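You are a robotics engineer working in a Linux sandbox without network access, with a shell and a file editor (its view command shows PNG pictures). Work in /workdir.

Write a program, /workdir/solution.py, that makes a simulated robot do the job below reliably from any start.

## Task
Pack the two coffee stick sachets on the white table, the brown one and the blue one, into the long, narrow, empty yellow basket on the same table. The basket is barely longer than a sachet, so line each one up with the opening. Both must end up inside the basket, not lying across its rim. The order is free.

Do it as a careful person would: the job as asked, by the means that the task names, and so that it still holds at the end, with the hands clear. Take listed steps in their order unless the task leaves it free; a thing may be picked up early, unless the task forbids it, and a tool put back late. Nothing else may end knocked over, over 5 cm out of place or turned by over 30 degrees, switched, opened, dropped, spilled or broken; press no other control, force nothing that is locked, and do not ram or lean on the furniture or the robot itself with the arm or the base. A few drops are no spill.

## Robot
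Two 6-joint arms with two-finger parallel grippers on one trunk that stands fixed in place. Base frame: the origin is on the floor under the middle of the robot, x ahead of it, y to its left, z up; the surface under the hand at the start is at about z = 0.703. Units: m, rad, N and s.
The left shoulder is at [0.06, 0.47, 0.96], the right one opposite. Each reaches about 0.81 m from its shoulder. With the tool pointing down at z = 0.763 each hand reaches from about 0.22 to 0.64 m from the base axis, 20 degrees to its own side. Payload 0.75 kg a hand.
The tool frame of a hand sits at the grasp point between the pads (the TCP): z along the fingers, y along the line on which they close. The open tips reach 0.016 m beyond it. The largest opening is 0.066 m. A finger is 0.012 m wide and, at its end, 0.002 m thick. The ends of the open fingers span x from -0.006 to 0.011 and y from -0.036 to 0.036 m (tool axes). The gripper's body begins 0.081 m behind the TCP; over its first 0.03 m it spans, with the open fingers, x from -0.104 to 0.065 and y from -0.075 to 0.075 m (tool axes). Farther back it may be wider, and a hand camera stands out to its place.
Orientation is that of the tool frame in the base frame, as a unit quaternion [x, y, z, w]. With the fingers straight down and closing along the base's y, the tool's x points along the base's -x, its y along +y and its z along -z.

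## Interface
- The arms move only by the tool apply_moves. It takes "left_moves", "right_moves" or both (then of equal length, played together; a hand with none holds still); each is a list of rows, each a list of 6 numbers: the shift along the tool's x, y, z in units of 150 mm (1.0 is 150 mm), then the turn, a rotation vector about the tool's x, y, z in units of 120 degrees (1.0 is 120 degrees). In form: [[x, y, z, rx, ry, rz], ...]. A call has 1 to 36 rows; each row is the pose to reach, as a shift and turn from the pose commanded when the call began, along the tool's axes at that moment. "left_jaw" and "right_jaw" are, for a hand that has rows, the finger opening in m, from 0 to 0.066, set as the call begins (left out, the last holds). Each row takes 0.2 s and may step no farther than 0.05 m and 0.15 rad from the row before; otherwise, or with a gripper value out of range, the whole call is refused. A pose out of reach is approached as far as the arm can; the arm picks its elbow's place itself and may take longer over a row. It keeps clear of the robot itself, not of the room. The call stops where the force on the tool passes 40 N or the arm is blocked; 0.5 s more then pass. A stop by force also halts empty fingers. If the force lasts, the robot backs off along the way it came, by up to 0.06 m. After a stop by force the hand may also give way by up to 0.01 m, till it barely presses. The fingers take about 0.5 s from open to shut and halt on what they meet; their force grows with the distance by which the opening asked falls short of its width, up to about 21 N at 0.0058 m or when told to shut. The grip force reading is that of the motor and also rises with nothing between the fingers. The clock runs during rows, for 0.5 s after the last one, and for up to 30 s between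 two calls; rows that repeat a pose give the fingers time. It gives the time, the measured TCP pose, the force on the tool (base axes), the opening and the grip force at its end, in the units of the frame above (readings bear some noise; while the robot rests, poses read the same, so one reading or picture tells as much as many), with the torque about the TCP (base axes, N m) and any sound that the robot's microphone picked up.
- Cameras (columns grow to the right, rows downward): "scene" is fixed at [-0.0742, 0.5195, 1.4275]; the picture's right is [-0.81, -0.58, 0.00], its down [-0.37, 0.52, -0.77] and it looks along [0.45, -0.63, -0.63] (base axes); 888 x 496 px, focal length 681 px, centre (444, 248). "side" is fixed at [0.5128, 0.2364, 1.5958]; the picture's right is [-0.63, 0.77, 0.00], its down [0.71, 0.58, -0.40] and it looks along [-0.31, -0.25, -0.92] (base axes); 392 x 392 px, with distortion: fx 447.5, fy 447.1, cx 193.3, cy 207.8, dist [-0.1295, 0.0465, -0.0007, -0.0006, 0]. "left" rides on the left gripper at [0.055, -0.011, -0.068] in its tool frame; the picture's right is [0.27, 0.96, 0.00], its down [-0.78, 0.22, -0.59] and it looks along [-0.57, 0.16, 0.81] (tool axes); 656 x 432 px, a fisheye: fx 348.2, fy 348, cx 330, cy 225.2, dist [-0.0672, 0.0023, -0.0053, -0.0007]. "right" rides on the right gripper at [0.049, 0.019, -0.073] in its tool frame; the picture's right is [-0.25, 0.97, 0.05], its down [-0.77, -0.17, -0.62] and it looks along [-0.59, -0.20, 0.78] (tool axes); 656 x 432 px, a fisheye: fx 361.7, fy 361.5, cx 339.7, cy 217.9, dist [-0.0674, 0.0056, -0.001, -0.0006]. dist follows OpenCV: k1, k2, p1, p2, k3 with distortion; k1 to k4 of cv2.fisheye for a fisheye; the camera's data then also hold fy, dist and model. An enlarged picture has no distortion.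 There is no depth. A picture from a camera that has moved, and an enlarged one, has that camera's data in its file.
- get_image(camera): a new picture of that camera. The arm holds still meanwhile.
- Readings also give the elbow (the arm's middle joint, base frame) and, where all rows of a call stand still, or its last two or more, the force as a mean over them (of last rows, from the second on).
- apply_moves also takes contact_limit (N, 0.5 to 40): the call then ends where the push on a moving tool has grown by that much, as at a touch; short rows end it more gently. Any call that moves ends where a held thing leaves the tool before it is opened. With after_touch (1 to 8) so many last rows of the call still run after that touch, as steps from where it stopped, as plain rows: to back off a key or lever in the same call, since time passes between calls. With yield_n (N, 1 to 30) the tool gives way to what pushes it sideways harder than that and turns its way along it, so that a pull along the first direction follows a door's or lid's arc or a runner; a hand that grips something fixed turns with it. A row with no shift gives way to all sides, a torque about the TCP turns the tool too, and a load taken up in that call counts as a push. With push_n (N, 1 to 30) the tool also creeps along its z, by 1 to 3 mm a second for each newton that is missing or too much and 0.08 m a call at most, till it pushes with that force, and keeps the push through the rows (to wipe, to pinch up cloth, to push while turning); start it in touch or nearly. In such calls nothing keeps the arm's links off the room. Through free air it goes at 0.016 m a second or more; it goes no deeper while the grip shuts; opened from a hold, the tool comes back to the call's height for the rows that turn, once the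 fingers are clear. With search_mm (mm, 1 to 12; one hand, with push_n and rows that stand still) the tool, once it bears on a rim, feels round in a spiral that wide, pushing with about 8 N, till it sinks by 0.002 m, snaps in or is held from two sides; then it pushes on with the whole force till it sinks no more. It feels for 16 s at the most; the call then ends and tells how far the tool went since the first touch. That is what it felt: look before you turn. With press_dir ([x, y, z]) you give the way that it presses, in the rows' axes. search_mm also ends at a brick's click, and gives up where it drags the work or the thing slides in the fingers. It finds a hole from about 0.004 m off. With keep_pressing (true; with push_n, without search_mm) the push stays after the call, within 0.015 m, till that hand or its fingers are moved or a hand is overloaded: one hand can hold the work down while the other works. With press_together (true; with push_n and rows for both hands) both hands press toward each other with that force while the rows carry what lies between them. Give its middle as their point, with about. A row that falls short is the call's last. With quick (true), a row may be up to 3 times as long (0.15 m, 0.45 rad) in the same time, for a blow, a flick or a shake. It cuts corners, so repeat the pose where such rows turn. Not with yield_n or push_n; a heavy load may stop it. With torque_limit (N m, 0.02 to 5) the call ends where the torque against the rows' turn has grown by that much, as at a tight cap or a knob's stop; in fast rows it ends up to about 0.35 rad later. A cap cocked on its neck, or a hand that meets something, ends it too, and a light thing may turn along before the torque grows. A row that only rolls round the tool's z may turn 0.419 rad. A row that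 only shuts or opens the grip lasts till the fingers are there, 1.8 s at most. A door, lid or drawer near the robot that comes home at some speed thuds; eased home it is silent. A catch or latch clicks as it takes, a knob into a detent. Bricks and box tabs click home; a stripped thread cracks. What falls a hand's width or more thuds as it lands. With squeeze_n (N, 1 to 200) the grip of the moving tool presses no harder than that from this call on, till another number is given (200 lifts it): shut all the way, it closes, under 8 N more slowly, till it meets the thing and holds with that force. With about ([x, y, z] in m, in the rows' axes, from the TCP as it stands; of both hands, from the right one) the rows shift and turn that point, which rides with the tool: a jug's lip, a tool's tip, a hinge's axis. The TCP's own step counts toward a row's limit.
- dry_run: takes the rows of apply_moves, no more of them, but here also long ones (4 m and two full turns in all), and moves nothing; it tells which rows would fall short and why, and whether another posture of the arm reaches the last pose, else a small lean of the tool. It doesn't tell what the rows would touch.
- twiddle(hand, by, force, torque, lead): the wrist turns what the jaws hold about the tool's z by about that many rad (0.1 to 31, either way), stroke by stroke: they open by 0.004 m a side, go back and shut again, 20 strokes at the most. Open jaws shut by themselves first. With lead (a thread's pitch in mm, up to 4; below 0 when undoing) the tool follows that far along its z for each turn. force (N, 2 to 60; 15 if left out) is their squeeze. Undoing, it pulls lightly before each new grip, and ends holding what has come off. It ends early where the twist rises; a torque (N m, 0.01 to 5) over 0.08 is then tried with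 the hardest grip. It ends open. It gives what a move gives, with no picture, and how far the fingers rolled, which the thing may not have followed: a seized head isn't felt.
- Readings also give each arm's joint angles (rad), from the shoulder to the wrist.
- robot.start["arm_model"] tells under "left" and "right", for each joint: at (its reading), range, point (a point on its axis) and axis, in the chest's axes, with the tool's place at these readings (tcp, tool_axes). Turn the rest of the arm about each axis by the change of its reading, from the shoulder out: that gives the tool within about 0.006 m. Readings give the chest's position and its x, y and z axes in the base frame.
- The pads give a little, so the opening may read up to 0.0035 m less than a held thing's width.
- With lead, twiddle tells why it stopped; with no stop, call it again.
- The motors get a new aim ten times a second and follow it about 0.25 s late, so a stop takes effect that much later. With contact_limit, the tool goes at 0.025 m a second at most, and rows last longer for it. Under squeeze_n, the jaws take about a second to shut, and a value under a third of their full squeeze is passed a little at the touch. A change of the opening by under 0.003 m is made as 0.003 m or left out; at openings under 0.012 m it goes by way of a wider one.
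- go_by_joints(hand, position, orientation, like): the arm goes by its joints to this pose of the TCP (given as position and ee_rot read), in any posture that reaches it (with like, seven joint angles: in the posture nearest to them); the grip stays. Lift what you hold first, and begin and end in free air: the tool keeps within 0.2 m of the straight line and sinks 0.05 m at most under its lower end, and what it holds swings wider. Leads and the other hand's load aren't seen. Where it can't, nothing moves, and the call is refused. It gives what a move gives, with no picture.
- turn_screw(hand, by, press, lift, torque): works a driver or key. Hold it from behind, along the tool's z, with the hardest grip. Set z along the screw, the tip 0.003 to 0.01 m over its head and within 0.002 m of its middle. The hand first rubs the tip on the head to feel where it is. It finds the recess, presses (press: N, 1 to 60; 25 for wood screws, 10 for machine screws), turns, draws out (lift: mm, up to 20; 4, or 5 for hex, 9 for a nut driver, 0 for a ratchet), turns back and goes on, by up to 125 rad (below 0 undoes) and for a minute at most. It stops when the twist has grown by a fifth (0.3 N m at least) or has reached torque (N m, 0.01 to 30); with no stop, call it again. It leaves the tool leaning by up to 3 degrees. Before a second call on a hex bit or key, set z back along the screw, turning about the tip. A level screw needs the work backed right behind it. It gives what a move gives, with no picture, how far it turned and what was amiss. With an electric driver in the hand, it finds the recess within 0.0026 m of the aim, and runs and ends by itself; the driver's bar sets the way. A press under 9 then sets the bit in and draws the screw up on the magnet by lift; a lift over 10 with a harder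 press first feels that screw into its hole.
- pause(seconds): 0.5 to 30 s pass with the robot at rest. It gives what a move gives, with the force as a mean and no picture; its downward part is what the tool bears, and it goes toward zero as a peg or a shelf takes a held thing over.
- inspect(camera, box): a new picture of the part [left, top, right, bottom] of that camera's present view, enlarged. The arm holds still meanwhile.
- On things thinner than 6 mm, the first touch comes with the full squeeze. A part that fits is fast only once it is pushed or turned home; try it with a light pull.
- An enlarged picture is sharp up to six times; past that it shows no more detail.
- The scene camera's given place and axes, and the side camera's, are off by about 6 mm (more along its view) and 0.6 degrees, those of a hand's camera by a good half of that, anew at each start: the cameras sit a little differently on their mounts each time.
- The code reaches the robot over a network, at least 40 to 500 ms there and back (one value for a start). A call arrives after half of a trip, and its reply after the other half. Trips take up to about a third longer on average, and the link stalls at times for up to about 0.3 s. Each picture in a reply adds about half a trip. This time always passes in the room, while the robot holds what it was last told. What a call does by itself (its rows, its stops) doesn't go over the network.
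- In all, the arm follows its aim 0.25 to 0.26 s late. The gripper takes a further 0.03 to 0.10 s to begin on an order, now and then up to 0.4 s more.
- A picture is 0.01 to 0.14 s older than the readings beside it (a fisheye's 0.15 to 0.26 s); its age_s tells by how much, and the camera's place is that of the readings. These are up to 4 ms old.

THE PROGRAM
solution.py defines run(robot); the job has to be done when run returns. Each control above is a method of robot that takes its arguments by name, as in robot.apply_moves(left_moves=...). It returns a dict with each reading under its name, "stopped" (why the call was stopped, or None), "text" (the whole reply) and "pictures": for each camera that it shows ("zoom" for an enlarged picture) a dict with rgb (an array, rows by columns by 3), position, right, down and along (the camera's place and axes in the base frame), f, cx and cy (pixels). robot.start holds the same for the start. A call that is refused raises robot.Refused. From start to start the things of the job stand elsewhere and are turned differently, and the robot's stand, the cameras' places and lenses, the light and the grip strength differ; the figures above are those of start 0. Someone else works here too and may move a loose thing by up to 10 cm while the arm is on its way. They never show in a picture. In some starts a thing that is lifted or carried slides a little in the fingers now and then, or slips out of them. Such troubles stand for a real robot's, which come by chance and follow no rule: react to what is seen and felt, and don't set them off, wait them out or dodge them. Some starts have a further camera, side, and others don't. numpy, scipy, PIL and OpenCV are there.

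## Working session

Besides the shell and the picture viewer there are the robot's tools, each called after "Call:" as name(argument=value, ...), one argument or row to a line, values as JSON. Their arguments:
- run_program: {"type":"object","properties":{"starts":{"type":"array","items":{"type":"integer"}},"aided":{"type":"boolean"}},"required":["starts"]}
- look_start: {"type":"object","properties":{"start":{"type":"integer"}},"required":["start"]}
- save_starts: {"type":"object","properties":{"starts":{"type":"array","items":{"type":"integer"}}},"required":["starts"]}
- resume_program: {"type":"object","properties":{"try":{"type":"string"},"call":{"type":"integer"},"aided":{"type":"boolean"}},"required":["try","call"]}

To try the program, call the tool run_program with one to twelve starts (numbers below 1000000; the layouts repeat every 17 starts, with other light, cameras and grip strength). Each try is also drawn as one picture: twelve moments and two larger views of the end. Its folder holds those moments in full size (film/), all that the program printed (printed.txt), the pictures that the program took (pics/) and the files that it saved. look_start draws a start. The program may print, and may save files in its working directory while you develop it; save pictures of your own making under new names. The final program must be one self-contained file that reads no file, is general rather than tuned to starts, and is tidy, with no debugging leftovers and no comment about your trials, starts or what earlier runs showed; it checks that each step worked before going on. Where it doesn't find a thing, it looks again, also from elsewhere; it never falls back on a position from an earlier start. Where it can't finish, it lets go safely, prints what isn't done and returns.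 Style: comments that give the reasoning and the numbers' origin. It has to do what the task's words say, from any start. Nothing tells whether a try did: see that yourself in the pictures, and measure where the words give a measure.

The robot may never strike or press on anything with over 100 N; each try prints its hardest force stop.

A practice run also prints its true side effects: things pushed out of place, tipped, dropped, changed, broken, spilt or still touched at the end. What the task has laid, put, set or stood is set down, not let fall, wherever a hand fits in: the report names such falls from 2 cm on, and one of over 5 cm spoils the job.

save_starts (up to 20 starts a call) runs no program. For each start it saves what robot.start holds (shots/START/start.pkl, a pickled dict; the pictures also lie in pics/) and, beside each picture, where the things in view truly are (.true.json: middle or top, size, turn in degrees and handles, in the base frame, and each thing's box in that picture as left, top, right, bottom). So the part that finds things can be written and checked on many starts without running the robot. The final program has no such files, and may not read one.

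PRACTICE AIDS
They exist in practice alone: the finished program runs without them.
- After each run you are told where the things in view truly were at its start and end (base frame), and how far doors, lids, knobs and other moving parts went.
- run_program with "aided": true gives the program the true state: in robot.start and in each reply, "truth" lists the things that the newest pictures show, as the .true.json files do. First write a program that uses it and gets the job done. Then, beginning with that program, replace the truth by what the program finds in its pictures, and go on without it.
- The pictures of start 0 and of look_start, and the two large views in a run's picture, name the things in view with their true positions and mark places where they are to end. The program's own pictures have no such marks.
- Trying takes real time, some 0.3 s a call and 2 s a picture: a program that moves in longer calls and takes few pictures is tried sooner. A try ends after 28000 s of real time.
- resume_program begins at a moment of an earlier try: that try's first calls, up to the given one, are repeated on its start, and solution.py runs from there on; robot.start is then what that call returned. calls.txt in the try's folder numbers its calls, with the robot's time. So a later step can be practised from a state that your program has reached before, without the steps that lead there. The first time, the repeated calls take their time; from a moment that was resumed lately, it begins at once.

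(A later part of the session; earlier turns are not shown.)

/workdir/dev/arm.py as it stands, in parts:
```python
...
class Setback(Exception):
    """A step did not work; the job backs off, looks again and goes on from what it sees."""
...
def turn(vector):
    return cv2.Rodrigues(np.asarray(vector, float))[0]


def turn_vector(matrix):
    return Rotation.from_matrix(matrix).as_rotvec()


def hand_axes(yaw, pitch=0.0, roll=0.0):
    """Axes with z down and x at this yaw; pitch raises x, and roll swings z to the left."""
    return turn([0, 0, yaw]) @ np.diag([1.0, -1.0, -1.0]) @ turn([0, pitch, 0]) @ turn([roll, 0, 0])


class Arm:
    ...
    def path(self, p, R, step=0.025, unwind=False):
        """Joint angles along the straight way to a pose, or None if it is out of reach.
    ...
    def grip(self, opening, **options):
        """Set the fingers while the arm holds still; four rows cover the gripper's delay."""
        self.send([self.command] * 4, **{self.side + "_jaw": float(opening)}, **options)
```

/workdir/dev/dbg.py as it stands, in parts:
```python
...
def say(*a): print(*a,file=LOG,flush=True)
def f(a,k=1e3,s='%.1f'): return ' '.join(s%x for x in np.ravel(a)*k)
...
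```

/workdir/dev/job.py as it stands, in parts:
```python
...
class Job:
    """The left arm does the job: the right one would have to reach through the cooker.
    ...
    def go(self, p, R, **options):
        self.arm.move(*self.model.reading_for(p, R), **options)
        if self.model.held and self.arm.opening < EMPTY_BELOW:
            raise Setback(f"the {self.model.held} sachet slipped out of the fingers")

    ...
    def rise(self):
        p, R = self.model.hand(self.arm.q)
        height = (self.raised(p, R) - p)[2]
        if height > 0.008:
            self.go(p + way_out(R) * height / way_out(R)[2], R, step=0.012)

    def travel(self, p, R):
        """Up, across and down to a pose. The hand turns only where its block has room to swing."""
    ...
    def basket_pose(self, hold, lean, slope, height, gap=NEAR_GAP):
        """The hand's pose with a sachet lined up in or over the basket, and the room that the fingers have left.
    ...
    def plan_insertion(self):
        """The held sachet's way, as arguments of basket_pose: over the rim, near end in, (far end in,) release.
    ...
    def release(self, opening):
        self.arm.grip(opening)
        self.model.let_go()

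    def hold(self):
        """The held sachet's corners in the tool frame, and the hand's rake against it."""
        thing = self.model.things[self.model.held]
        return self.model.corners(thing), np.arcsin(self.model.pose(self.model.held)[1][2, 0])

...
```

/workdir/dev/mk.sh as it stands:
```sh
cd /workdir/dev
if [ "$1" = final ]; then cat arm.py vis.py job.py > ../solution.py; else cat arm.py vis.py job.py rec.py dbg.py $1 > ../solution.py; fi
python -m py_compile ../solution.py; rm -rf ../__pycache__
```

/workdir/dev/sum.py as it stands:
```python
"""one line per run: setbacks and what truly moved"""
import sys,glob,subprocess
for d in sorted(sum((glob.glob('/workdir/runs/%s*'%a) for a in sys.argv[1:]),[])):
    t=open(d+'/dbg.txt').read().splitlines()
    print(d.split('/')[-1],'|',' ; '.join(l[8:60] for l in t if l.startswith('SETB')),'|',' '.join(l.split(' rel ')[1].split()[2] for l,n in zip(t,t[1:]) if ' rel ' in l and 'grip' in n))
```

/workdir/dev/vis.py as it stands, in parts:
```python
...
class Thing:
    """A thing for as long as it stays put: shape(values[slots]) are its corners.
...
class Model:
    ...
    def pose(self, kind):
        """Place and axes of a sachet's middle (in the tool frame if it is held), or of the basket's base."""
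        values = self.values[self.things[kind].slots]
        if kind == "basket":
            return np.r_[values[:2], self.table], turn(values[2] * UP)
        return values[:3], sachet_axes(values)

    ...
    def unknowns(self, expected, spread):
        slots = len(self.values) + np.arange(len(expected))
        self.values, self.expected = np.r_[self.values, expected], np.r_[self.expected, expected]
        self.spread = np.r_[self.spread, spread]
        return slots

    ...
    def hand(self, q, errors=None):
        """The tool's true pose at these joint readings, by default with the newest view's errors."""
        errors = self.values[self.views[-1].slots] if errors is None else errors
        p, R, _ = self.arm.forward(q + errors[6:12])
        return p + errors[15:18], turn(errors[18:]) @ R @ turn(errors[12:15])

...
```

```bash
cd /workdir && sed -n 300,575p dev/vis.py
```

```text
        rays = view.rays(np.argwhere(mask)[::3, ::-1]) @ axes.T
        reach = (self.table + height - place[2]) / np.minimum(rays[:, 2], -0.05)
        return (place + rays * reach[:, None])[:, :2].astype(np.float32)

    # -- the fit

    def misses(self, view, thing, rays, out):
        """How many pixels each edge point lies outside the outline, with the normal and the spot it is held to."""
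        points = self.seen_from(view, thing)
        first, second, normals = outline(points)
        beyond = rays @ normals.T
        # A point may only belong to an edge that faces roughly its own way (within 53 degrees).
        edge = np.argmax(beyond - 10 * np.maximum(0.6 - out @ normals.T, 0), axis=1)
        a, b = (np.linalg.norm(np.cross(points[end[edge]], rays), axis=1) for end in (first, second))
        blend, rows = np.zeros((len(rays), len(points))), np.arange(len(rays))
        blend[rows, first[edge]], blend[rows, second[edge]] = b / (a + b), a / (a + b)
        return beyond[rows, edge] * view.focal[0], normals[edge], blend

    def nudged_cameras(self, view, in_hand=False):
        errors = self.values[view.slots]
        return [self.camera(view, in_hand, errors + nudge) for nudge in 1e-5 * np.eye(len(errors))]

    def slopes(self, view, thing, rays, out, cameras=()):
        """The misses and their derivatives by the nudged cameras' unknowns and the thing's own."""
        miss, normals, blend = self.misses(view, thing, rays, out)
        own = self.values[thing.slots]
        place, axes = self.camera(view, thing.in_hand)
        spots = blend @ thing.shape(own)
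        now = (spots - place) @ axes
        nudged = [(spots - p) @ R for p, R in cameras]
        nudged += [(blend @ thing.shape(own + nudge) - place) @ axes for nudge in 1e-5 * np.eye(len(own))]
        slopes = np.einsum("kij,ij->ik", now - np.array(nudged), normals / np.linalg.norm(now, axis=1)[:, None])
        return miss, slopes * view.focal[0] / 1e-5

    def linearise(self, view, tolerance):
        """Set up a view's normal equations; points that miss by over the tolerance (px) hardly count."""
        cameras = {in_hand: self.nudged_cameras(view, in_hand) for in_hand in (False, True)}
        view.terms = []
        for thing, rays, out in view.sightings:
            miss, slopes = self.slopes(view, thing, rays, out, cameras[thing.in_hand])
            # Neighbours err together, so each counts as 2 px off. A held sachet is so near that
            # its bevels, which mirror what is behind them, make its edges three times as vague.
            vague = 3.0 if thing.in_hand and thing.kind in SACHETS else 1.0
            weight = 1 / (1 + (miss / tolerance / vague) ** 2) ** 2 / (2.0 * vague) ** 2
            # Blur and sheen move a whole outline in or out by up to a pixel; that mean is taken out.
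            mean = weight @ slopes / (weight.sum() + 1 / (1.0 if thing.kind in SACHETS else 0.5) ** 2)
            weighted = (slopes - mean).T * weight
            slots = np.r_[view.slots, thing.slots]
            view.terms.append((slots, weighted @ slopes, weighted @ miss, self.values[slots]))

    def equations(self):
        matrix, pull = np.diag(self.spread ** -2.0), (self.values - self.expected) / self.spread ** 2
        for view in self.views:
            for slots, block, slope, linearised_at in view.terms:
                matrix[np.ix_(slots, slots)] += block
                pull[slots] += slope + block @ (self.values[slots] - linearised_at)
        return matrix, pull

    def solve(self):
        """Gauss-Newton steps with a narrowing tolerance. Old views keep their equations, to save time."""
        for tolerance in (40, 25, 15, 10, 6, 4, 3, 2.5, 2.5):
            self.linearise(self.views[-1], tolerance)
            for view in self.views[-5:-1]:
                self.linearise(view, min(tolerance, 6))
            self.values = self.values - np.linalg.solve(*self.equations())

    def has_moved(self, view, thing, rays, out):
        """Whether more than stray edge points lie outside the outline by over three times its uncertainty."""
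        miss, slopes = self.slopes(view, thing, rays, out, self.nudged_cameras(view))
        slots = np.r_[view.slots, thing.slots]
        cov = np.linalg.solve(self.equations()[0], np.eye(len(self.values))[:, slots])[slots]
        doubt = np.sqrt(np.einsum("ij,jk,ik->i", slopes, cov, slopes))
        return (miss > 3 * doubt + 2).sum() > 3 + 0.04 * len(miss)

    def new_thing(self, view, kind, hidden, rays, out):
        """Place a thing from one view: fit it alone from four headings and keep the best cover of its region."""
        mask = view.found[kind]
        (x, y), (a, b), angle = cv2.minAreaRect(self.on_level(view, mask, 0.045 if kind == "basket" else 0.02))
        yaw = (np.radians(angle) + (a > b) * np.pi / 2) % np.pi - np.pi / 2
        if kind == "plate":
            slots = self.unknowns([x, y], [0.05, 0.05])
            thing, heading = Thing(kind, np.r_[slots, self.radius_slot, self.table_slot], plate_shape), None
        elif kind == "basket":
            slots = self.unknowns([x, y, yaw], [0.05, 0.05, 0.5])
            thing, heading = Thing(kind, np.r_[slots, self.table_slot, self.length_slot], basket_shape), slots[2]
        else:
            # On the plate or the table a sachet lies low and nearly flat; at the basket it may not.
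            loose = "basket" in view.found and (grow(mask, 4) & view.found["basket"]).sum() > 200
            height, spread = (0.03, [0.03, 0.5, 0.4, 0.2]) if loose else (0.015, [0.008, 0.5, 0.1, 0.12])
            slots = self.unknowns([x, y, self.table + height, yaw, 0, 0], [0.04, 0.04] + spread)
            thing, heading = Thing(kind, np.r_[slots, self.length_slot], sachet_shape), slots[3]
        level = np.r_[slots[:2], slots[slots == heading]]
        guess, results = self.values[slots], []
        for eighth in range(1 if heading is None else 4):
            self.values[slots] = guess + (slots == heading) * eighth * np.pi / 4
            for tolerance in (60, 40, 30, 20, 15, 10, 10):
                miss, slopes = self.slopes(view, thing, rays, out)
                # Height and tilt stay as guessed until the outline is roughly in place.
                slopes = slopes[:, :len(slots)] * (np.isin(slots, level) | (tolerance < 30))
                weighted = slopes.T / (1 + (miss / tolerance) ** 2) ** 2
                damping = np.diag((tolerance / self.spread[slots]) ** 2)
                self.values[slots] -= np.linalg.solve(weighted @ slopes + damping, weighted @ miss)
            cover = self.cover(view, thing)
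            results.append(((mask & ~cover).sum() + (cover & ~mask & ~hidden).sum() / 2, self.values[slots]))
        self.values[slots] = min(results, key=lambda result: result[0])[1]
        self.expected[level] = self.values[level]
        return thing

    def take(self, kind, pose):
        """Enter a sachet as held at about this pose in the tool frame.

        The fingers centre it and line it up, but it can slide and swing between them.
        """
        x, _, z, _, pitch, roll = pose[:6]
        slots = self.unknowns([x, 0, z, 0, pitch, roll], [0.006, 0.001, 0.003, 0.04, 0.1, 0.08])
        self.things[kind] = Thing(kind, np.r_[slots, self.length_slot], sachet_shape, in_hand=True)
        self.held = kind

    def let_go(self):
        self.things.pop(self.held, None)
        self.held = None

    def loosen_basket(self):
        """Allow for a nudge too small to count as a move; the basket is light."""
        slots = self.things["basket"].slots
        pose = self.unknowns(self.values[slots[:3]], [0.003, 0.003, 0.03])
        self.things["basket"] = Thing("basket", np.r_[pose, slots[3:]], basket_shape)

    def rides_on(self, view, rays, out):
        """Whether the held sachet is down in the basket and shows only within its outline, give or take 1 mm (4 px).

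        It is dim there and its bevels mirror the walls, so it looks narrower and a new fit would be worse.
        """
        thing = self.things[self.held]
        p, R = self.hand(view.q)
        corners = p + self.corners(thing) @ R.T
        off_middle = np.linalg.norm((corners.mean(0) - self.pose("basket")[0])[:2])
        strays = (self.misses(view, thing, rays, out)[0] > 4).sum() if len(rays) >= 20 else 0
        return corners[:, 2].min() < self.rim and off_middle < BASKET[1] * self.length / 2 and strays <= 8

    # -- finding things in a view

    @staticmethod
    def finger(side, opening, length):
        return Thing("finger", [], lambda _: finger_points(side, opening, (0, length)), in_hand=True)

    def sight_fingers(self, view):
        """The dark fingertips against a light ground tell how the camera truly sits on the hand."""
        dark = despeckle(view.dark)
        for side in (-1, 1):
            near = grow(self.cover(view, self.finger(side, view.opening, 0.015)), 30)  # 30 px are 8 mm there
            for part in blobs(dark & near, 200)[:1]:
                rays, out = view.edges(part, "finger", grow(~near, 4))
                view.sightings.append((self.finger(side, view.opening, 0.05), rays, out))

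    def find_region(self, view, kind, mask, least, span):
        """Gather a thing's blobs, those at its known place and the large ones first, up to this span."""
        known = self.cover(view, self.things[kind]) if kind in self.things else np.zeros_like(mask)
        ground = view.pale | np.any([view.masks[other] for other in view.masks if other != kind], 0)
        spots = np.zeros((0, 2), np.float32)
        for part in sorted(blobs(mask & ~view.blind, least), key=lambda part: -(part & known).sum()):
            own = self.on_level(view, part)
            if known[part].mean() < 0.3:
                # There are things of like colours on the shelf, on the floor and beside the table. So
                # away from its known place a blob must be in reach, on the table, and not in the dark.
                x, y = np.median(own, axis=0)
                if not (0.2 < x < 0.66 and -0.2 < y < 0.42) or view.tabletop[part].mean() < 0.5:
                    continue
                around = grow(filled(part), 6) & ~filled(part) & (view.blind | ~view.hidden)
                if (around & ground).sum() <= 0.45 * around.sum() or view.vivid[kind][part].mean() < 0.1:
                    continue
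                # The first blob may look half as large again, as it does when it lies high and near.
                size = np.sort(cv2.minAreaRect(np.vstack([spots, own]))[1])
                if np.any(size > np.multiply(span, 1 if len(spots) else 1.6)):
                    continue
            view.found[kind], spots = view.found.get(kind, False) | part, np.vstack([spots, own])

    def find_regions(self, view, sachets):
        hand = np.any([self.cover(view, self.finger(side, view.opening, 0.08)) for side in (-1, 1)], 0)
        view.hidden |= grow(hand, 7)
        if self.held:
            seat = self.cover(view, self.things[self.held])
            view.found[self.held] = np.zeros_like(seat)  # it hides what is behind it even when too dim to show
            self.find_region(view, self.held, view.masks[self.held] & grow(seat, 60) & ~hand, 25, (0.04, 0.15))
            hand |= seat
        # The spans are the things' sizes with room for their sides as seen at a slant.
        self.find_region(view, "basket", despeckle(view.masks["basket"] & ~hand), 600, (0.2, 0.24))
        self.find_region(view, "plate", despeckle(view.masks["plate"] & ~hand), 1500, (0.21, 0.22))
        for kind in set(sachets) - {self.held}:
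            self.find_region(view, kind, view.masks[kind] & ~hand, 25, (0.04, 0.15))

    def add(self, view, sachets=SACHETS, fingers=False):
        """Find the things in a new view, note which have moved, and fit everything again."""
        # Each view has a wobble of its own: the hand's error changes a little with posture and load.
        wobble = self.unknowns(np.zeros(6), [0.001] * 3 + [0.008] * 3)
        view.slots = np.r_[self.mount, self.offsets, wobble]
        self.views.append(view)
        if fingers:
            self.sight_fingers(view)
            self.solve()
        self.find_regions(view, sachets)
        # Front to back: the held sachet, or the one that shows more, hides the edges of what follows.
        area = {kind: view.found[kind].sum() for kind in SACHETS if kind in view.found}
        order = sorted(area, key=lambda kind: (kind != self.held, -area[kind]))
        hidden, before = view.hidden, dict(self.things)
        for kind in order + [kind for kind in ("basket", "plate") if kind in view.found]:
            mask = view.found[kind] & ~hidden if kind == "plate" else view.found[kind]
            # Slivers, as of a sachet under the other one, give no pose.
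            least = 0.35 * area[order[0]] if kind in area and not self.held else 0
            rays, out = view.edges(mask, kind, grow(hidden, 1)) if mask.sum() > max(least, 400) else ([], [])
            if kind == self.held and self.rides_on(view, rays, out):
                view.fitted.add(kind)
            elif len(rays) >= 20:
                if kind == self.held:
                    self.take(kind, self.values[self.things[kind].slots])
                elif kind not in self.things or self.has_moved(view, self.things[kind], rays, out):
                    self.things[kind] = self.new_thing(view, kind, hidden, rays, out)
                view.sightings.append((self.things[kind], rays, out))
            hidden = hidden | grow(view.found[kind] | (kind == self.held and self.cover(view, self.things[kind])), 4)
        self.solve()
        for thing, rays, out in view.sightings:
            if self.matches(view, thing, rays, out, thing is not before.get(thing.kind)):
                view.fitted.add(thing.kind)
        # What doesn't match is forgotten, so that a false blob can't displace a known thing.
        self.things = before | {kind: thing for kind, thing in self.things.items() if kind in view.fitted}
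        view.sightings = [sighting for sighting in view.sightings if sighting[0].kind in view.fitted]

    def matches(self, view, thing, rays, out, new):
        """Whether the edge points lie on the fitted outline; a thing at a new place must also fill half of it."""
        miss = self.misses(view, thing, rays, out)[0]
        if not len(miss) or np.median(np.abs(miss)) > (5 if thing.in_hand else 2) or np.mean(miss > 5) > 0.1:
            return False
        if thing.in_hand or not new:
            return True
        cover = self.cover(view, thing) & ~view.hidden
        return (filled(view.found[thing.kind]) & cover).sum() > cover.sum() / 2

    def glance(self, view):
        """Only find the regions in a view that is taken close to the last one."""
        view.slots = self.views[-1].slots
        self.find_regions(view, SACHETS)
        return view

    def plate_is_up(self, view):
        """Whether the plate looks larger than it would on the table; lifted by 25 mm it gains a quarter."""
        if "plate" not in view.found:
            return False
        radius = self.values[self.radius_slot]
        return cv2.minEnclosingCircle(self.on_level(view, view.found["plate"], PLATE_RIM * radius))[1] > 1.12 * radius

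    def covered_share(self, kind, other):
        """How much of a sachet's outline shows the other one's colour, in the last few views."""
        shares = []
        for view in self.views[-4:]:
            cover = self.cover(view, self.things[kind]) & ~view.hidden
            if other in view.found and cover.any():
                shares.append(view.found[other][cover].mean())
        return np.median(shares) if shares else 0.0

    def cooker_side(self, view):
        """The line y = a * x + b of the cooker's side, as (a, b), from a view from over the basket."""
        base, (place, axes) = self.pose("basket")[0], self.camera(view)
        light = np.where(view.hidden | grow(filled(view.found["basket"]), 4), np.nan, np.log(view.light + 0.02))
        y, x = np.meshgrid(-np.arange(0.044, 0.2, 0.002), np.arange(-0.07, 0.15, 0.002))

        def strip(slope):  # the table right of the basket, sheared so that lines of this slope run down it
            points = base + np.stack([x, y + slope * x, 0 * x], -1).reshape(-1, 3)
            spots = view.pixels((points - place) @ axes).T[::-1]
            return np.ma.masked_invalid(ndimage.map_coordinates(light, spots, order=1, cval=np.nan).reshape(x.shape))

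        # The cooker's edges add up best along their own direction.
        slope = max(np.arange(-0.14, 0.15, 0.02), key=lambda a: (np.diff(strip(a)).filled(0).sum(0) ** 2).sum())
        # It begins where the light is within a fifth of its darkest, and under a quarter of the table's.
        profile = np.ma.median(strip(slope), axis=0).filled(0)
        dark = np.r_[profile[:-1] < min(np.percentile(profile, 10) + 0.2, np.log(0.27)), True]
        return slope, base[1] + y[0, np.argmax(dark)] - slope * base[0]
```

```bash
cd /workdir && export OMP_NUM_THREADS=1 OPENBLAS_NUM_THREADS=1; python dev/sum.py 020; cat dev/mv.py; cat dev/dbg.py | head -120
```

```text
020_start110 |  | 31.6 27.8
020_start111 | a move was stopped (stopped in row 6 (left hand): th | 35.6 20.7
020_start112 |  | 30.7 30.0
020_start113 |  | 28.0 28.8
020_start114 |  | 26.6 24.7
020_start115 |  | 24.3 25.4
020_start116 |  | 37.6 27.5
020_start117 |  | 45.9 44.0
"""when did things move"""
import pickle,sys,numpy as np
for run in sys.argv[1:]:
    L=pickle.load(open('/workdir/runs/'+run+'/log.pkl','rb')); last={}; o=[]
    for i,(n,k,r) in enumerate(L):
        for t in r.get('truth') or []:
            if t['name']=='coffee stick': continue
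            x=np.r_[np.array(t['centre'])*1e3,t.get('yaw',0)]
            if t['name'] in last:
                j,y=last[t['name']]; d=x-y; d[3]=(d[3]+180)%360-180
                if np.abs(d).max()>2.5: o.append('%s c%d-%d %s'%(t['name'][-8:],j,i,np.round(d).astype(int).tolist()))
                else: x=y
            last[t['name']]=i,x
    print(run,'; '.join(o))

_run=run; _add=Model.add; _go=Job.go; _grip=Arm.grip; _cg=Job.choose_grasp; _cb=Job.check_basket
LOG=open('dbg.txt','w'); REC=[None]
def say(*a): print(*a,file=LOG,flush=True)
def f(a,k=1e3,s='%.1f'): return ' '.join(s%x for x in np.ravel(a)*k)
def draw(m,v):
    im=np.clip(v.image,0,255).astype(np.uint8)[...,::-1].copy()
    for th,rays,out in v.every:
        P=m.seen_from(v,th); a,b,_=outline(P)
        B=np.vstack([np.linspace(x,y,8) for x,y in zip(P[a],P[b])])
        cv2.polylines(im,[np.round(v.pixels(B)*16).astype(np.int32)],True,(255,0,255),1,cv2.LINE_AA,4)
        for p,e in zip(v.pixels(rays),m.misses(v,th,rays,out)[0]): cv2.circle(im,tuple(np.round(p).astype(int).tolist()),1,(0,255,0) if abs(e)<1.5 else (0,0,255),-1)
    cv2.putText(im,str(len(m.views)-1),(5,25),0,.9,(0,255,255),2)
    return im
import sys,time
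def caller():
    fr=sys._getframe(2); n=[]
    while fr and fr.f_code.co_name not in('advance','run'): n.append(fr.f_code.co_name); fr=fr.f_back
    return '<'.join(x for x in n if x not in('look','look_at','cb'))[:24]
def add(m,v,*a,**k):
    old=dict(m.things); t=time.process_time(); _add(m,v,*a,**k); t=time.process_time()-t
    cv2.imwrite('v%02d.jpg'%(len(m.views)-1),draw(m,v))
    T=REC[0].log[-1][2].get('truth') or []
    o='V%d c%d %s fit=%s bad=%s new=%s'%(len(m.views)-1,len(REC[0].log)-1,caller(),','.join(sorted(k[:2] for k in v.fitted)),','.join(k[:2] for k in v.found if k not in v.fitted),','.join(k[:2] for k in old if old[k] is not m.things[k] and k!=m.held))
    S=[t for t in T if t['name']=='coffee stick']; B=[t for t in T if t['name']=='yellow basket']
    if m.held:
        x=m.values[m.things[m.held].slots]; o+=' held '+f(x[:3])+' | '+f(x[3:6],1,'%.2f'); p,R=m.hand(v.q); b,ax=m.pose('basket'); ax=ax if ax[0,0]>0 else ax@turn(np.pi*UP)
        rel=(p+R@x[:3]-b)@ax; o+=' rel '+f(rel)
        if S and B:
            b=np.r_[B[0]['centre'][:2],B[0]['foot_top_z'][0]]; s=min(S,key=lambda s:np.linalg.norm((s['centre']-b)@ax-rel))
            o+=' true '+f((s['centre']-b)@ax)+' tilt %d dyaw %.0f'%(s['tilt'],(s['yaw']-B[0]['yaw'])%180-90)+' B '+f(b,1e3,'%.0f')+' t%d'%B[0]['tilt']
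    else:
        for k in SACHETS:
            if k in v.fitted: x=m.values[m.things[k].slots]; o+=' %s '%k[:2]+f(x[:3]-m.table*UP,1e3,'%.0f')+' '+f(x[3:6],1,'%.2f')
        if S: o+=' true '+';'.join(f(np.array(s['centre'])-UP*REC[0].truth('yellow basket')[0]['foot_top_z'][0],1e3,'%.0f')+' t%d'%s['tilt'] for s in S)
    say(o+getattr(v,'note',''))
def go(j,p,R,**k):
    try: _go(j,p,R,**k)
    finally:
        P,Q=j.model.hand(j.arm.q)
        if k.get('step',1)<0.009 or np.linalg.norm(P-p)>0.005: say('   go',caller(),'z',f(p[2]-j.model.table),'err',f(P-p),'rot',f(np.linalg.norm(turn_vector(Q@R.T))),'q',f(j.arm.q[[1,4,5]],1,'%.2f'),'w',f(j.arm.opening),'OUT' if 'out of reach' in REC[0].log[-1][2]['text'] else '')
def grip(a,o,**k):
    _grip(a,o,**k)
    if o<0.06: say('   grip',f(o),'->',f(a.opening),REC[0].log[-1][2]['left_grasp_force'])
def cg(j,k):
    t=time.process_time(); g=_cg(j,k); say('GRASP',k,f(g[0],1,'%.2f'),g[1:],'cpu %.1f'%(time.process_time()-t),'L',f(j.model.length),wall(j)); return g
_hs=Model.rides_on
def hs(m,v,rays,out):
    r=_hs(m,v,rays,out); v.note=' R%d/%.1f'%(len(rays),v.found[m.held][m.cover(v,m.things[m.held])].mean()) if r else ''; return r
Model.rides_on=hs
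DEPTH=[0]
def hook(n):
    o=getattr(Model,n)
    def h(m,*a):
        if not DEPTH[0]: DBG.append((n,len(REC[0].log)-1,(a[0].q,a[0].opening)+a[1:] if n=='add' else a))
        DEPTH[0]+=1
        try: return o(m,*a)
        finally: DEPTH[0]-=1
    setattr(Model,n,h)
for n in('add','take','let_go','loosen_basket'): hook(n)
_add=Model.add
_solve=Model.solve
def solve(m): _solve(m); m.views[-1].every=list(m.views[-1].sightings)
Model.solve=solve
def wall(j):
    b=j.model.pose('basket')[0]; o='wall %.0f'%(1e3*(b[1]-np.polyval(j.cooker,b[0]))); B=REC[0].truth('yellow basket'); c=REC[0].truth('green noodle cooker')
    if B and c: B=B[0]['centre']; c=c[0]; o+='/%.0f'%(1e3*(B[1]-c['centre'][1]-c['size'][0]/2-(B[0]-c['centre'][0])*np.radians(c['yaw']+90)))
    return o
_pr=Job.plan_insertion
def pr(j):
    t=time.process_time(); r=_pr(j); say('   plan lean %.2f'%r[0][0],' '.join('%.2f@%.0f'%(s[1],1e3*(s[2]-j.model.table)) for s in r[1:]),wall(j),'cpu %.1f'%(time.process_time()-t))
    return r
Job.plan_insertion=pr
def cb(j):
    _cb(j); say('PACKED',j.packed)
Model.add=add; Job.go=go; Arm.grip=grip; Job.choose_grasp=cg; Job.check_basket=cb
def sinit(s,msg): Exception.__init__(s,msg); say('SETBACK',msg)
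Setback.__init__=sinit
def run(robot):
    r=REC[0]=Rec(robot)
    try: _run(r)
    finally: r.save()
_pu=Model.plate_is_up
def pu(m,v):
    r=_pu(m,v); R=m.values[m.radius_slot]
    say('   plate ratio %.2f'%(cv2.minEnclosingCircle(m.on_level(v,v.found['plate'],PLATE_RIM*R))[1]/R if 'plate' in v.found else 0)); return r
Model.plate_is_up=pu
```

```bash
cd /workdir && export OMP_NUM_THREADS=1 OPENBLAS_NUM_THREADS=1; cat dev/rec.py | head -50; cat > dev/mv2.py <<'E'
"""sachet jumps before the first close of the fingers; big jumps of others"""
import pickle,sys,glob,os,numpy as np
for d in sorted(glob.glob('/workdir/runs/*')):
    if not os.path.exists(d+'/log.pkl') or os.path.basename(d)[:3]<sys.argv[1]: continue
    try: L=pickle.load(open(d+'/log.pkl','rb'))
    except Exception as e: print(d,e); continue
    if isinstance(L,tuple): L=L[0]
    o=[]; first=None; last={}; shut=False
    for i,(n,k,r) in enumerate(L):
        if k and k.get('left_jaw')==0: shut=True
        T=r.get('truth') or []
        S=sorted([tuple(t['centre']) for t in T if t['name']=='coffee stick'])
        if len(S)==2 and not shut:
            if first is None: first=np.array(S)
            elif min(np.abs(np.array(S)-first).max(),np.abs(np.array(S[::-1])-first).max())>0.004: o.append('stick c%d'%i); first=np.array(S)
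        for t in T:
            if t['name']=='coffee stick': continue
            x=np.array(t['centre'])
            if t['name'] in last and np.abs(x-last[t['name']]).max()>0.018: o.append('%s c%d %s'%(t['name'],i,np.round(1e3*(x-last[t['name']]))))
            last[t['name']]=x
    if o: print(os.path.basename(d),o)
E
python dev/mv2.py 000 2>&1 | cut -c1-250 | tail -30; du -sh runs; df -h /workdir | tail -1
```

```text
import pickle
DBG=[]
np.set_printoptions(precision=4, suppress=True, linewidth=200)
class Rec:
    def __init__(s,robot):
        s.r=robot; s.start=robot.start; s.Refused=robot.Refused; s.log=[('start',{},robot.start)]
    def __getattr__(s,n):
        def f(**k):
            r=getattr(s.r,n)(**k); s.log.append((n,k,r)); return r
        return f
    def save(s):
        pickle.dump(s.log,open('log.pkl','wb')); pickle.dump(DBG,open('dbg.pkl','wb'))
    def truth(s,name):
        for n,k,r in s.log[::-1]:
            t=[t for t in r.get('truth',[]) if t['name']==name]
            if t: return t
002_start5 ['yellow basket c33 [50. -6.  0.]', 'yellow basket c34 [28. -3.  0.]']
003_start6 ['yellow basket c45 [-30.  10.   0.]', 'yellow basket c46 [-35.  11.   0.]']
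006_start20 ['yellow basket c50 [-83.  16.   0.]']
006_start21 ['yellow basket c38 [-64. -47.   0.]']
006_start32 ['yellow basket c34 [27. 44.  0.]', 'stick c43', 'blue plate c43 [-26.  27.   0.]']
006_start33 ['yellow basket c43 [-53.  20.   0.]']
012_start15 ['blue plate c135 [-1. -1. 55.]', 'blue plate c141 [  80. -169.   19.]', 'blue plate c144 [-64.  19.  32.]', 'blue plate c146 [-131.  138.  173.]', 'blue plate c148 [ 51.  28. -53.]', 'blue plate c150 [-50.  88.  12.]', 'blue plate c152 [
016_start15 ['blue plate c84 [-1.  1. 23.]', 'blue plate c87 [ -1.  -4. -23.]', 'blue plate c88 [ 0.  3. 71.]', 'blue plate c90 [  17. -142.   45.]', 'blue plate c92 [-129.  253.  137.]', 'blue plate c98 [ 196. -275. -170.]', 'blue plate c101 [-65.  
016_start32 ['blue plate c80 [ 0. -1. 22.]', 'blue plate c83 [  3.  -3. -21.]', 'blue plate c84 [-1.  0. 68.]', 'blue plate c86 [  43. -133.   64.]', 'blue plate c88 [-151.  246.  127.]', 'blue plate c94 [ 191. -273. -178.]', 'blue plate c97 [-38.  2
017_start15 ['blue plate c107 [-2.  2. 18.]']
017_start32 ['blue plate c101 [ 0.  2. 21.]', 'blue plate c104 [  1.  -1. -21.]']
019_start100 ['blue plate c112 [-2.  3. 21.]', 'blue plate c115 [  2.  -1. -22.]', 'blue plate c144 [ 0.  0. 24.]', 'blue plate c147 [  0.   1. -23.]']
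020_start117 ['blue plate c88 [-3.  2. 19.]', 'blue plate c91 [  3.  -3. -18.]']
2.9G	runs
/dev/vda        252G  5.0G   77G   7% /
```

```bash
cd /workdir && cat > dev/scen.py <<'E'

import os
_place=Job.place; _pick=Job.pick; ST={'n':0,'p':0}
def scen(j):
    if 'name' not in ST:
        seed=int(abs(np.array(j.robot.start['left_position'])@[1e4,1e5,1e6]))
        ST['rng']=np.random.default_rng(seed); ST['name']=SCEN[seed%len(SCEN)]; say('SCEN',ST['name'],os.getcwd()); print('scenario',ST['name'])
    return ST['name']
def fake(m,kind,d,yaw):
    t=m.things[kind]; n=3 if kind=='basket' else 6
    v=m.values[t.slots[:n]].copy(); v[:2]+=d; v[2 if kind=='basket' else 3]+=yaw
    m.things[kind]=Thing(kind,np.r_[m.unknowns(v,[0.001]*n),t.slots[n:]],t.shape); say('FAKE',kind,f(d),yaw)
def place(j):
    s=scen(j); rng=ST['rng']; ST['n']+=1
    if ST['n']==int(s[1]):
        if s[0] in 'AB':
            p,R,_=j.basket_pose(j.hold(),*j.plan_insertion()[0]); P,Q=j.model.hand(j.arm.q)
            k=rng.uniform(0.35,0.8) if s[0]=='A' else rng.uniform(0.85,1.0)
            j.go(P+k*(p-P),turn(k*turn_vector(R@Q.T))@Q); say('DROP',k)
            j.arm.grip(0.05); j.go(p,R); j.arm.grip(0); j.arm.grip(0); raise Setback('simulated slip')
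        if s[0]=='C':
            a=rng.uniform(0,np.pi); fake(j.model,'basket',rng.uniform(0.03,0.1)*np.array([np.cos(a),np.sin(a)]),rng.uniform(-.3,.3))
        if s[0]=='E':
            a=rng.uniform(0.3,np.pi*1.25); spot=j.taken_from[:2]+rng.uniform(0.06,0.12)*np.array([np.cos(a),np.sin(a)])
            R=hand_axes(rng.uniform(-1.5,1.5),j.hold()[1]); p=np.r_[spot,j.model.table+0.028]-R@j.model.pose(j.model.held)[0]
            j.travel(p,R); j.release(0.04); j.rise(); raise Setback('simulated move')
    return _place(j)
def pick(j,kind):
    s=scen(j); rng=ST['rng']; ST['p']+=1
    if s[0]=='D' and ST['p']==int(s[1]):
        a=rng.uniform(0,np.pi); fake(j.model,kind,rng.uniform(0.02,0.1)*np.array([np.cos(a),np.sin(a)]),rng.uniform(-.3,.3))
    return _pick(j,kind)
Job.place=place; Job.pick=pick
SCEN=['A1','B2','A2','B1']
E
sh dev/mk.sh scen.py
```

```text
(no output)
```

Call:
run_program(
  starts=[118,119,120,121,122,123],
  aided=true,
)

```text
start 118: the program ran to its end; ended at 134 s after 105 calls; force stops 0; side effects: none; picture: runs/021_start118/film.png
truly, at the start (base frame, m): coffee stick middle [0.366, 0.181, 0.728], turned 87.0 degrees; yellow basket middle [0.471, 0.022, 0.734], turned 20.0 degrees; coffee stick middle [0.375, 0.167, 0.722], turned -18.0 degrees; green noodle cooker cook key middle [0.428, -0.103, 0.965], slid to -0.0 (shut 0.0, open 0.003); green noodle cooker water key middle [0.434, -0.157, 0.965], slid to -0.0 (shut 0.0, open 0.003); green noodle cooker stop key middle [0.439, -0.212, 0.965], slid to -0.0 (shut 0.0, open 0.003); blue plate middle [0.366, 0.175, 0.715], turned 178.0 degrees; bowl lid carton middle [0.653, 0.179, 1.089], turned -174.0 degrees; green noodle cooker middle [0.454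, -0.155, 0.834], turned -84.0 degrees; napkin box middle [0.663, 0.18, 0.849], turned -174.0 degrees; bag with spare napkins middle [0.615, 0.169, 1.289]; green noodle cooker tank middle [0.599, -0.141, 0.853], turned -84.0 degrees
truly, at the end (base frame, m): coffee stick middle [0.469, 0.033, 0.713], turned 102.0 degrees; yellow basket middle [0.472, 0.022, 0.734], turned 19.0 degrees; coffee stick middle [0.479, 0.004, 0.713], turned -70.0 degrees; green noodle cooker stop key middle [0.439, -0.212, 0.965], slid to -0.0 (shut 0.0, open 0.003); green noodle cooker water key middle [0.434, -0.157, 0.965], slid to -0.0 (shut 0.0, open 0.003); blue plate middle [0.367, 0.175, 0.715], turned 178.0 degrees; green noodle cooker cook key middle [0.428, -0.103, 0.965], slid to -0.0 (shut 0.0, open 0.003); bowl lid carton middle [0.653, 0.179, 1.089], turned -174.0 degrees; kettle switch middle [0.489, -0.438, 0.979], turned to 0.0 degrees (shut 0.0, open 14.0); napkin box middle [0.663, 0.18, 0.849], turned -174.0 degrees; black tea box middle [0.463, -0.524, 0.956], turned -174.0 degrees; green noodle cooker middle [0.454, -0.155, 0.834], turned -84.0 degrees; electric kettle middle [0.562, -0.41, 1.032], turned -159.0 degrees; kettle lid middle [0.583, -0.402, 1.111], turned to -0.0 degrees (shut 0.0, open 82.0); bag with spare napkins middle [0.615, 0.169, 1.289]; kettle base middle [0.586, -0.401, 0.953], turned -159.0 degrees
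truly, parts that move: green noodle cooker cook key slides from 0 (shut) to 3 (open) mm: -0 at the start, -0 to -0 on the way, -0 at the end; green noodle cooker water key slides from 0 (shut) to 3 (open) mm: -0 at the start, -0 to -0 on the way, -0 at the end; green noodle cooker stop key slides from 0 (shut) to 3 (open) mm: -0 at the start, -0 to -0 on the way, -0 at the end; kettle switch turns from 0 (shut) to 14 (open) degrees: 0 at the start, 0 to 0 on the way, 0 at the end; kettle lid turns from 0 (shut) to 82 (open) degrees: -0 at the start, -0 to -0 on the way, -0 at the end
scenario B1
Setback: simulated slip.
Both sachets lie in the basket.

start 119: the program ran to its end; ended at 202 s after 149 calls; force stops 0; side effects: none; picture: runs/021_start119/film.png
truly, at the start (base frame, m): coffee stick middle [0.383, 0.123, 0.721], turned -80.0 degrees; yellow basket middle [0.366, -0.005, 0.731], turned -25.0 degrees; coffee stick middle [0.386, 0.151, 0.717], turned 148.0 degrees; green noodle cooker cook key middle [0.406, -0.132, 0.963], slid to -0.0 (shut 0.0, open 0.003); green noodle cooker water key middle [0.407, -0.187, 0.963], slid to -0.0 (shut 0.0, open 0.003); green noodle cooker stop key middle [0.408, -0.242, 0.963], slid to -0.0 (shut 0.0, open 0.003); green noodle cooker middle [0.427, -0.187, 0.831], turned -89.0 degrees; bowl lid carton middle [0.654, 0.13, 1.075], turned -179.0 degrees; blue plate middle [0.388, 0.141, 0.712], turned -161.0 degrees; green noodle cooker tank middle [0.573, -0.184, 0.85], turned -89.0 degrees; napkin box middle [0.664, 0.13, 0.843], turned -179.0 degrees; bag with spare napkins middle [0.615, 0.123, 1.273]; kettle switch middle [0.439, -0.471, 0.977], turned to 0.0 degrees (shut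 0.0, open 14.0); paper cup carton middle [0.721, -0.189, 0.944], turned -89.0 degrees; electric kettle middle [0.515, -0.449, 1.03], turned -164.0 degrees; kettle base middle [0.539, -0.442, 0.95], turned -164.0 degrees
truly, at the end (base frame, m): coffee stick middle [0.365, -0.005, 0.71], turned 63.0 degrees; yellow basket middle [0.364, -0.004, 0.731], turned -24.0 degrees; coffee stick middle [0.363, -0.01, 0.718], turned 68.0 degrees; green noodle cooker stop key middle [0.408, -0.242, 0.963], slid to -0.0 (shut 0.0, open 0.003); green noodle cooker water key middle [0.407, -0.187, 0.963], slid to -0.0 (shut 0.0, open 0.003); green noodle cooker cook key middle [0.406, -0.132, 0.963], slid to -0.0 (shut 0.0, open 0.003); blue plate middle [0.388, 0.141, 0.712], turned -162.0 degrees; bowl lid carton middle [0.654, 0.13, 1.075], turned -179.0 degrees; kettle switch middle [0.439, -0.471, 0.977], turned to 0.0 degrees (shut 0.0, open 14.0); napkin box middle [0.664, 0.13, 0.843], turned -179.0 degrees; green noodle cooker middle [0.427, -0.187, 0.831], turned -89.0 degrees; electric kettle middle [0.515, -0.449, 1.03], turned -164.0 degrees; kettle lid middle [0.536, -0.444, 1.108], turned to -0.0 degrees (shut 0.0, open 82.0); black tea box middle [0.406, -0.555, 0.953], turned -179.0 degrees; bag with spare napkins middle [0.615, 0.123, 1.273]; kettle base middle [0.539, -0.442, 0.95], turned -164.0 degrees
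truly, parts that move: green noodle cooker cook key slides from 0 (shut) to 3 (open) mm: -0 at the start, -0 to -0 on the way, -0 at the end; green noodle cooker water key slides from 0 (shut) to 3 (open) mm: -0 at the start, -0 to -0 on the way, -0 at the end; green noodle cooker stop key slides from 0 (shut) to 3 (open) mm: -0 at the start, -0 to -0 on the way, -0 at the end; kettle switch turns from 0 (shut) to 14 (open) degrees: 0 at the start, 0 to 0 on the way, 0 at the end; kettle lid turns from 0 (shut) to 82 (open) degrees: -0 at the start, -0 to -0 on the way, -0 at the end
scenario A1
Setback: simulated slip.
Both sachets lie in the basket.

start 120: the program ran to its end; ended at 135 s after 99 calls; force stops 0; side effects: none; picture: runs/021_start120/film.png
truly, at the start (base frame, m): coffee stick middle [0.42, 0.222, 0.721], turned 96.0 degrees; yellow basket middle [0.375, 0.01, 0.733], turned -171.0 degrees; coffee stick middle [0.427, 0.168, 0.721], turned 96.0 degrees; green noodle cooker cook key middle [0.476, -0.097, 0.961], slid to -0.0 (shut 0.0, open 0.003); green noodle cooker water key middle [0.482, -0.152, 0.961], slid to -0.0 (shut 0.0, open 0.003); green noodle cooker stop key middle [0.488, -0.207, 0.961], slid to -0.0 (shut 0.0, open 0.003); bowl lid carton middle [0.7, 0.186, 1.073], turned -174.0 degrees; green noodle cooker middle [0.502, -0.15, 0.829], turned -84.0 degrees; bag with spare napkins middle [0.661, 0.175, 1.277]; blue plate middle [0.424, 0.195, 0.711], turned -174.0 degrees; green noodle cooker tank middle [0.647, -0.134, 0.849], turned -84.0 degrees; napkin box middle [0.709, 0.187, 0.837], turned -174.0 degrees; blackout curtain middle [0.363, 0.691, 1.227], its own corners [[0.8, 0.736, 0.05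], [-0.041, 0.647, 0.045], [-0.079, 0.643, 2.411], [0.763, 0.735, 2.417]], 1% lying open
truly, at the end (base frame, m): coffee stick middle [0.371, 0.021, 0.709], turned 88.0 degrees; yellow basket middle [0.373, 0.01, 0.733], turned -172.0 degrees; coffee stick middle [0.377, -0.013, 0.709], turned 98.0 degrees; blue plate middle [0.424, 0.195, 0.711], turned -174.0 degrees; green noodle cooker stop key middle [0.488, -0.207, 0.961], slid to -0.0 (shut 0.0, open 0.003); green noodle cooker water key middle [0.482, -0.152, 0.961], slid to -0.0 (shut 0.0, open 0.003); green noodle cooker cook key middle [0.476, -0.097, 0.961], slid to -0.0 (shut 0.0, open 0.003); bowl lid carton middle [0.7, 0.186, 1.073], turned -174.0 degrees; kettle switch middle [0.539, -0.432, 0.975], turned to 0.0 degrees (shut 0.0, open 14.0); napkin box middle [0.709, 0.187, 0.837], turned -174.0 degrees; green noodle cooker middle [0.502, -0.15, 0.829], turned -84.0 degrees; black tea box middle [0.52, -0.53, 0.95], turned -160.0 degrees
truly, parts that move: green noodle cooker cook key slides from 0 (shut) to 3 (open) mm: -0 at the start, -0 to -0 on the way, -0 at the end; green noodle cooker water key slides from 0 (shut) to 3 (open) mm: -0 at the start, -0 to -0 on the way, -0 at the end; green noodle cooker stop key slides from 0 (shut) to 3 (open) mm: -0 at the start, -0 to -0 on the way, -0 at the end; kettle switch turns from 0 (shut) to 14 (open) degrees: 0 at the start, 0 to 0 on the way, 0 at the end
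scenario B1
Setback: simulated slip.
Both sachets lie in the basket.

start 121: the program ran to its end; ended at 183 s after 148 calls; force stops 0; side effects: none; picture: runs/021_start121/film.png
truly, at the start (base frame, m): coffee stick middle [0.394, 0.073, 0.72], turned 93.0 degrees; yellow basket middle [0.402, -0.048, 0.732], turned -177.0 degrees; coffee stick middle [0.393, 0.127, 0.72], turned 93.0 degrees; green noodle cooker cook key middle [0.389, -0.179, 0.96], slid to -0.0 (shut 0.0, open 0.003); green noodle cooker water key middle [0.384, -0.234, 0.96], slid to -0.0 (shut 0.0, open 0.003); green noodle cooker stop key middle [0.38, -0.289, 0.96], slid to -0.0 (shut 0.0, open 0.003); green noodle cooker middle [0.404, -0.235, 0.829], turned -95.0 degrees; blue plate middle [0.394, 0.1, 0.71], turned -177.0 degrees; bowl lid carton middle [0.662, 0.057, 1.1], turned 175.0 degrees; green noodle cooker tank middle [0.55, -0.247, 0.848], turned -95.0 degrees; napkin box middle [0.672, 0.056, 0.853], turned 175.0 degrees; bag with spare napkins middle [0.622, 0.054, 1.299]; kettle switch middle [0.388, -0.519, 0.974], turned to 0.0 degrees (shut 0.0, open 14.0)
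truly, at the end (base frame, m): coffee stick middle [0.4, -0.067, 0.709], turned 92.0 degrees; yellow basket middle [0.397, -0.043, 0.732], turned -178.0 degrees; coffee stick middle [0.397, -0.044, 0.713], turned 92.0 degrees; green noodle cooker stop key middle [0.38, -0.289, 0.96], slid to -0.0 (shut 0.0, open 0.003); green noodle cooker water key middle [0.384, -0.234, 0.96], slid to -0.0 (shut 0.0, open 0.003); green noodle cooker cook key middle [0.389, -0.179, 0.96], slid to -0.0 (shut 0.0, open 0.003); blue plate middle [0.393, 0.1, 0.71], turned -175.0 degrees; kettle switch middle [0.388, -0.519, 0.974], turned to 0.0 degrees (shut 0.0, open 14.0); green noodle cooker middle [0.404, -0.235, 0.829], turned -95.0 degrees; kettle lid middle [0.487, -0.502, 1.106], turned to -0.0 degrees (shut 0.0, open 82.0); electric kettle middle [0.465, -0.505, 1.027], turned -170.0 degrees; bowl lid carton middle [0.662, 0.057, 1.1], turned 175.0 degrees; kettle base middle [0.49, -0.501, 0.948], turned -170.0 degrees; napkin box middle [0.672, 0.056, 0.853], turned 175.0 degrees; black tea box middle [0.365, -0.612, 0.95], turned 169.0 degrees; green noodle cooker tank middle [0.55, -0.247, 0.848], turned -95.0 degrees
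truly, parts that move: green noodle cooker cook key slides from 0 (shut) to 3 (open) mm: -0 at the start, -0 to -0 on the way, -0 at the end; green noodle cooker water key slides from 0 (shut) to 3 (open) mm: -0 at the start, -0 to -0 on the way, -0 at the end; green noodle cooker stop key slides from 0 (shut) to 3 (open) mm: -0 at the start, -0 to -0 on the way, -0 at the end; kettle switch turns from 0 (shut) to 14 (open) degrees: 0 at the start, 0 to 0 on the way, 0 at the end; kettle lid turns from 0 (shut) to 82 (open) degrees: -0 at the start, -0 to -0 on the way, -0 at the end
scenario A2
Setback: simulated slip.
Both sachets lie in the basket.

start 122: the program ran to its end; ended at 262 s after 158 calls; force stops 0; side effects: none; picture: runs/021_start122/film.png
truly, at the start (base frame, m): coffee stick middle [0.392, 0.131, 0.713], turned 74.0 degrees; yellow basket middle [0.399, -0.049, 0.725], turned 178.0 degrees; coffee stick middle [0.382, 0.089, 0.712], turned 79.0 degrees; green noodle cooker cook key middle [0.391, -0.161, 0.953], slid to -0.0 (shut 0.0, open 0.003); green noodle cooker water key middle [0.387, -0.216, 0.953], slid to -0.0 (shut 0.0, open 0.003); green noodle cooker stop key middle [0.383, -0.271, 0.953], slid to -0.0 (shut 0.0, open 0.003); green noodle cooker middle [0.407, -0.217, 0.821], turned -94.0 degrees; green noodle cooker tank middle [0.553, -0.227, 0.84], turned -94.0 degrees; bowl lid carton middle [0.662, 0.078, 1.088], turned 176.0 degrees; blue plate middle [0.383, 0.105, 0.703], turned 164.0 degrees; bag with spare napkins middle [0.621, 0.074, 1.294]; paper cup carton middle [0.699, -0.245, 0.957], turned -94.0 degrees; napkin box middle [0.671, 0.078, 0.839], turned 176.0 degrees; kettle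 switch middle [0.394, -0.501, 0.967], turned to 0.0 degrees (shut 0.0, open 14.0); electric kettle middle [0.471, -0.486, 1.02], turned -169.0 degrees; kettle base middle [0.496, -0.482, 0.94], turned -169.0 degrees
truly, at the end (base frame, m): coffee stick middle [0.4, -0.065, 0.701], turned 84.0 degrees; yellow basket middle [0.399, -0.049, 0.725], turned 177.0 degrees; coffee stick middle [0.4, -0.066, 0.71], turned 83.0 degrees; green noodle cooker stop key middle [0.383, -0.271, 0.953], slid to -0.0 (shut 0.0, open 0.003); green noodle cooker water key middle [0.387, -0.216, 0.953], slid to -0.0 (shut 0.0, open 0.003); green noodle cooker cook key middle [0.391, -0.161, 0.953], slid to -0.0 (shut 0.0, open 0.003); blue plate middle [0.383, 0.105, 0.703], turned 164.0 degrees; kettle switch middle [0.394, -0.501, 0.967], turned to 0.0 degrees (shut 0.0, open 14.0); green noodle cooker middle [0.407, -0.217, 0.821], turned -94.0 degrees; bowl lid carton middle [0.662, 0.078, 1.088], turned 176.0 degrees; kettle lid middle [0.493, -0.483, 1.098], turned to -0.0 degrees (shut 0.0, open 82.0); electric kettle middle [0.471, -0.486, 1.02], turned -169.0 degrees; napkin box middle [0.671, 0.078, 0.839], turned 176.0 degrees; kettle base middle [0.496, -0.482, 0.94], turned -169.0 degrees; black tea box middle [0.362, -0.599, 0.944], turned -172.0 degrees; green noodle cooker tank middle [0.553, -0.227, 0.84], turned -94.0 degrees
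truly, parts that move: green noodle cooker cook key slides from 0 (shut) to 3 (open) mm: -0 at the start, -0 to -0 on the way, -0 at the end; green noodle cooker water key slides from 0 (shut) to 3 (open) mm: -0 at the start, -0 to -0 on the way, -0 at the end; green noodle cooker stop key slides from 0 (shut) to 3 (open) mm: -0 at the start, -0 to -0 on the way, -0 at the end; kettle switch turns from 0 (shut) to 14 (open) degrees: 0 at the start, 0 to 0 on the way, 0 at the end; kettle lid turns from 0 (shut) to 82 (open) degrees: -0 at the start, -0 to -0 on the way, -0 at the end
scenario A1
Setback: simulated slip.
Both sachets lie in the basket.

start 123: the program ran to its end; ended at 148 s after 101 calls; force stops 0; side effects: none; picture: runs/021_start123/film.png
truly, at the start (base frame, m): coffee stick middle [0.351, 0.205, 0.731], turned -66.0 degrees; yellow basket middle [0.44, 0.058, 0.738], turned 12.0 degrees; coffee stick middle [0.344, 0.209, 0.723], turned 130.0 degrees; green noodle cooker cook key middle [0.405, -0.095, 0.966], slid to -0.0 (shut 0.0, open 0.003); green noodle cooker water key middle [0.409, -0.15, 0.966], slid to -0.0 (shut 0.0, open 0.003); green noodle cooker stop key middle [0.413, -0.205, 0.966], slid to -0.0 (shut 0.0, open 0.003); green noodle cooker middle [0.429, -0.148, 0.834], turned -86.0 degrees; blue plate middle [0.346, 0.203, 0.717], turned -170.0 degrees; bowl lid carton middle [0.639, 0.18, 1.101], turned -176.0 degrees; green noodle cooker tank middle [0.574, -0.138, 0.853], turned -86.0 degrees; napkin box middle [0.648, 0.181, 0.852], turned -176.0 degrees; blackout curtain middle [0.32, 0.697, 1.232], its own corners [[0.759, 0.726, 0.055], [-0.085, 0.668, 0.05], [-0.123, 0.665, 2.416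], [0.722, 0.726, 2.422]], 1% lying open; kettle switch middle [0.456, -0.432, 0.98], turned to 0.0 degrees (shut 0.0, open 14.0)
truly, at the end (base frame, m): coffee stick middle [0.442, 0.056, 0.714], turned -80.0 degrees; yellow basket middle [0.441, 0.058, 0.738], turned 12.0 degrees; coffee stick middle [0.435, 0.08, 0.718], turned 100.0 degrees; green noodle cooker stop key middle [0.413, -0.205, 0.966], slid to -0.0 (shut 0.0, open 0.003); green noodle cooker water key middle [0.409, -0.15, 0.966], slid to -0.0 (shut 0.0, open 0.003); blue plate middle [0.346, 0.203, 0.717], turned -170.0 degrees; green noodle cooker cook key middle [0.405, -0.095, 0.966], slid to -0.0 (shut 0.0, open 0.003); kettle switch middle [0.456, -0.432, 0.98], turned to 0.0 degrees (shut 0.0, open 14.0); bowl lid carton middle [0.639, 0.18, 1.101], turned -176.0 degrees; napkin box middle [0.648, 0.181, 0.852], turned -176.0 degrees; electric kettle middle [0.53, -0.406, 1.033], turned -161.0 degrees; kettle lid middle [0.551, -0.399, 1.111], turned to -0.0 degrees (shut 0.0, open 82.0); green noodle cooker middle [0.429, -0.148, 0.834], turned -86.0 degrees; black tea box middle [0.457, -0.53, 0.956], turned -135.0 degrees; kettle base middle [0.554, -0.398, 0.953], turned -161.0 degrees
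truly, parts that move: green noodle cooker cook key slides from 0 (shut) to 3 (open) mm: -0 at the start, -0 to -0 on the way, -0 at the end; green noodle cooker water key slides from 0 (shut) to 3 (open) mm: -0 at the start, -0 to -0 on the way, -0 at the end; green noodle cooker stop key slides from 0 (shut) to 3 (open) mm: -0 at the start, -0 to -0 on the way, -0 at the end; kettle switch turns from 0 (shut) to 14 (open) degrees: 0 at the start, 0 to 0 on the way, 0 at the end; kettle lid turns from 0 (shut) to 82 (open) degrees: -0 at the start, -0 to -0 on the way, -0 at the end
scenario B2
Setback: simulated slip.
Both sachets lie in the basket.
```

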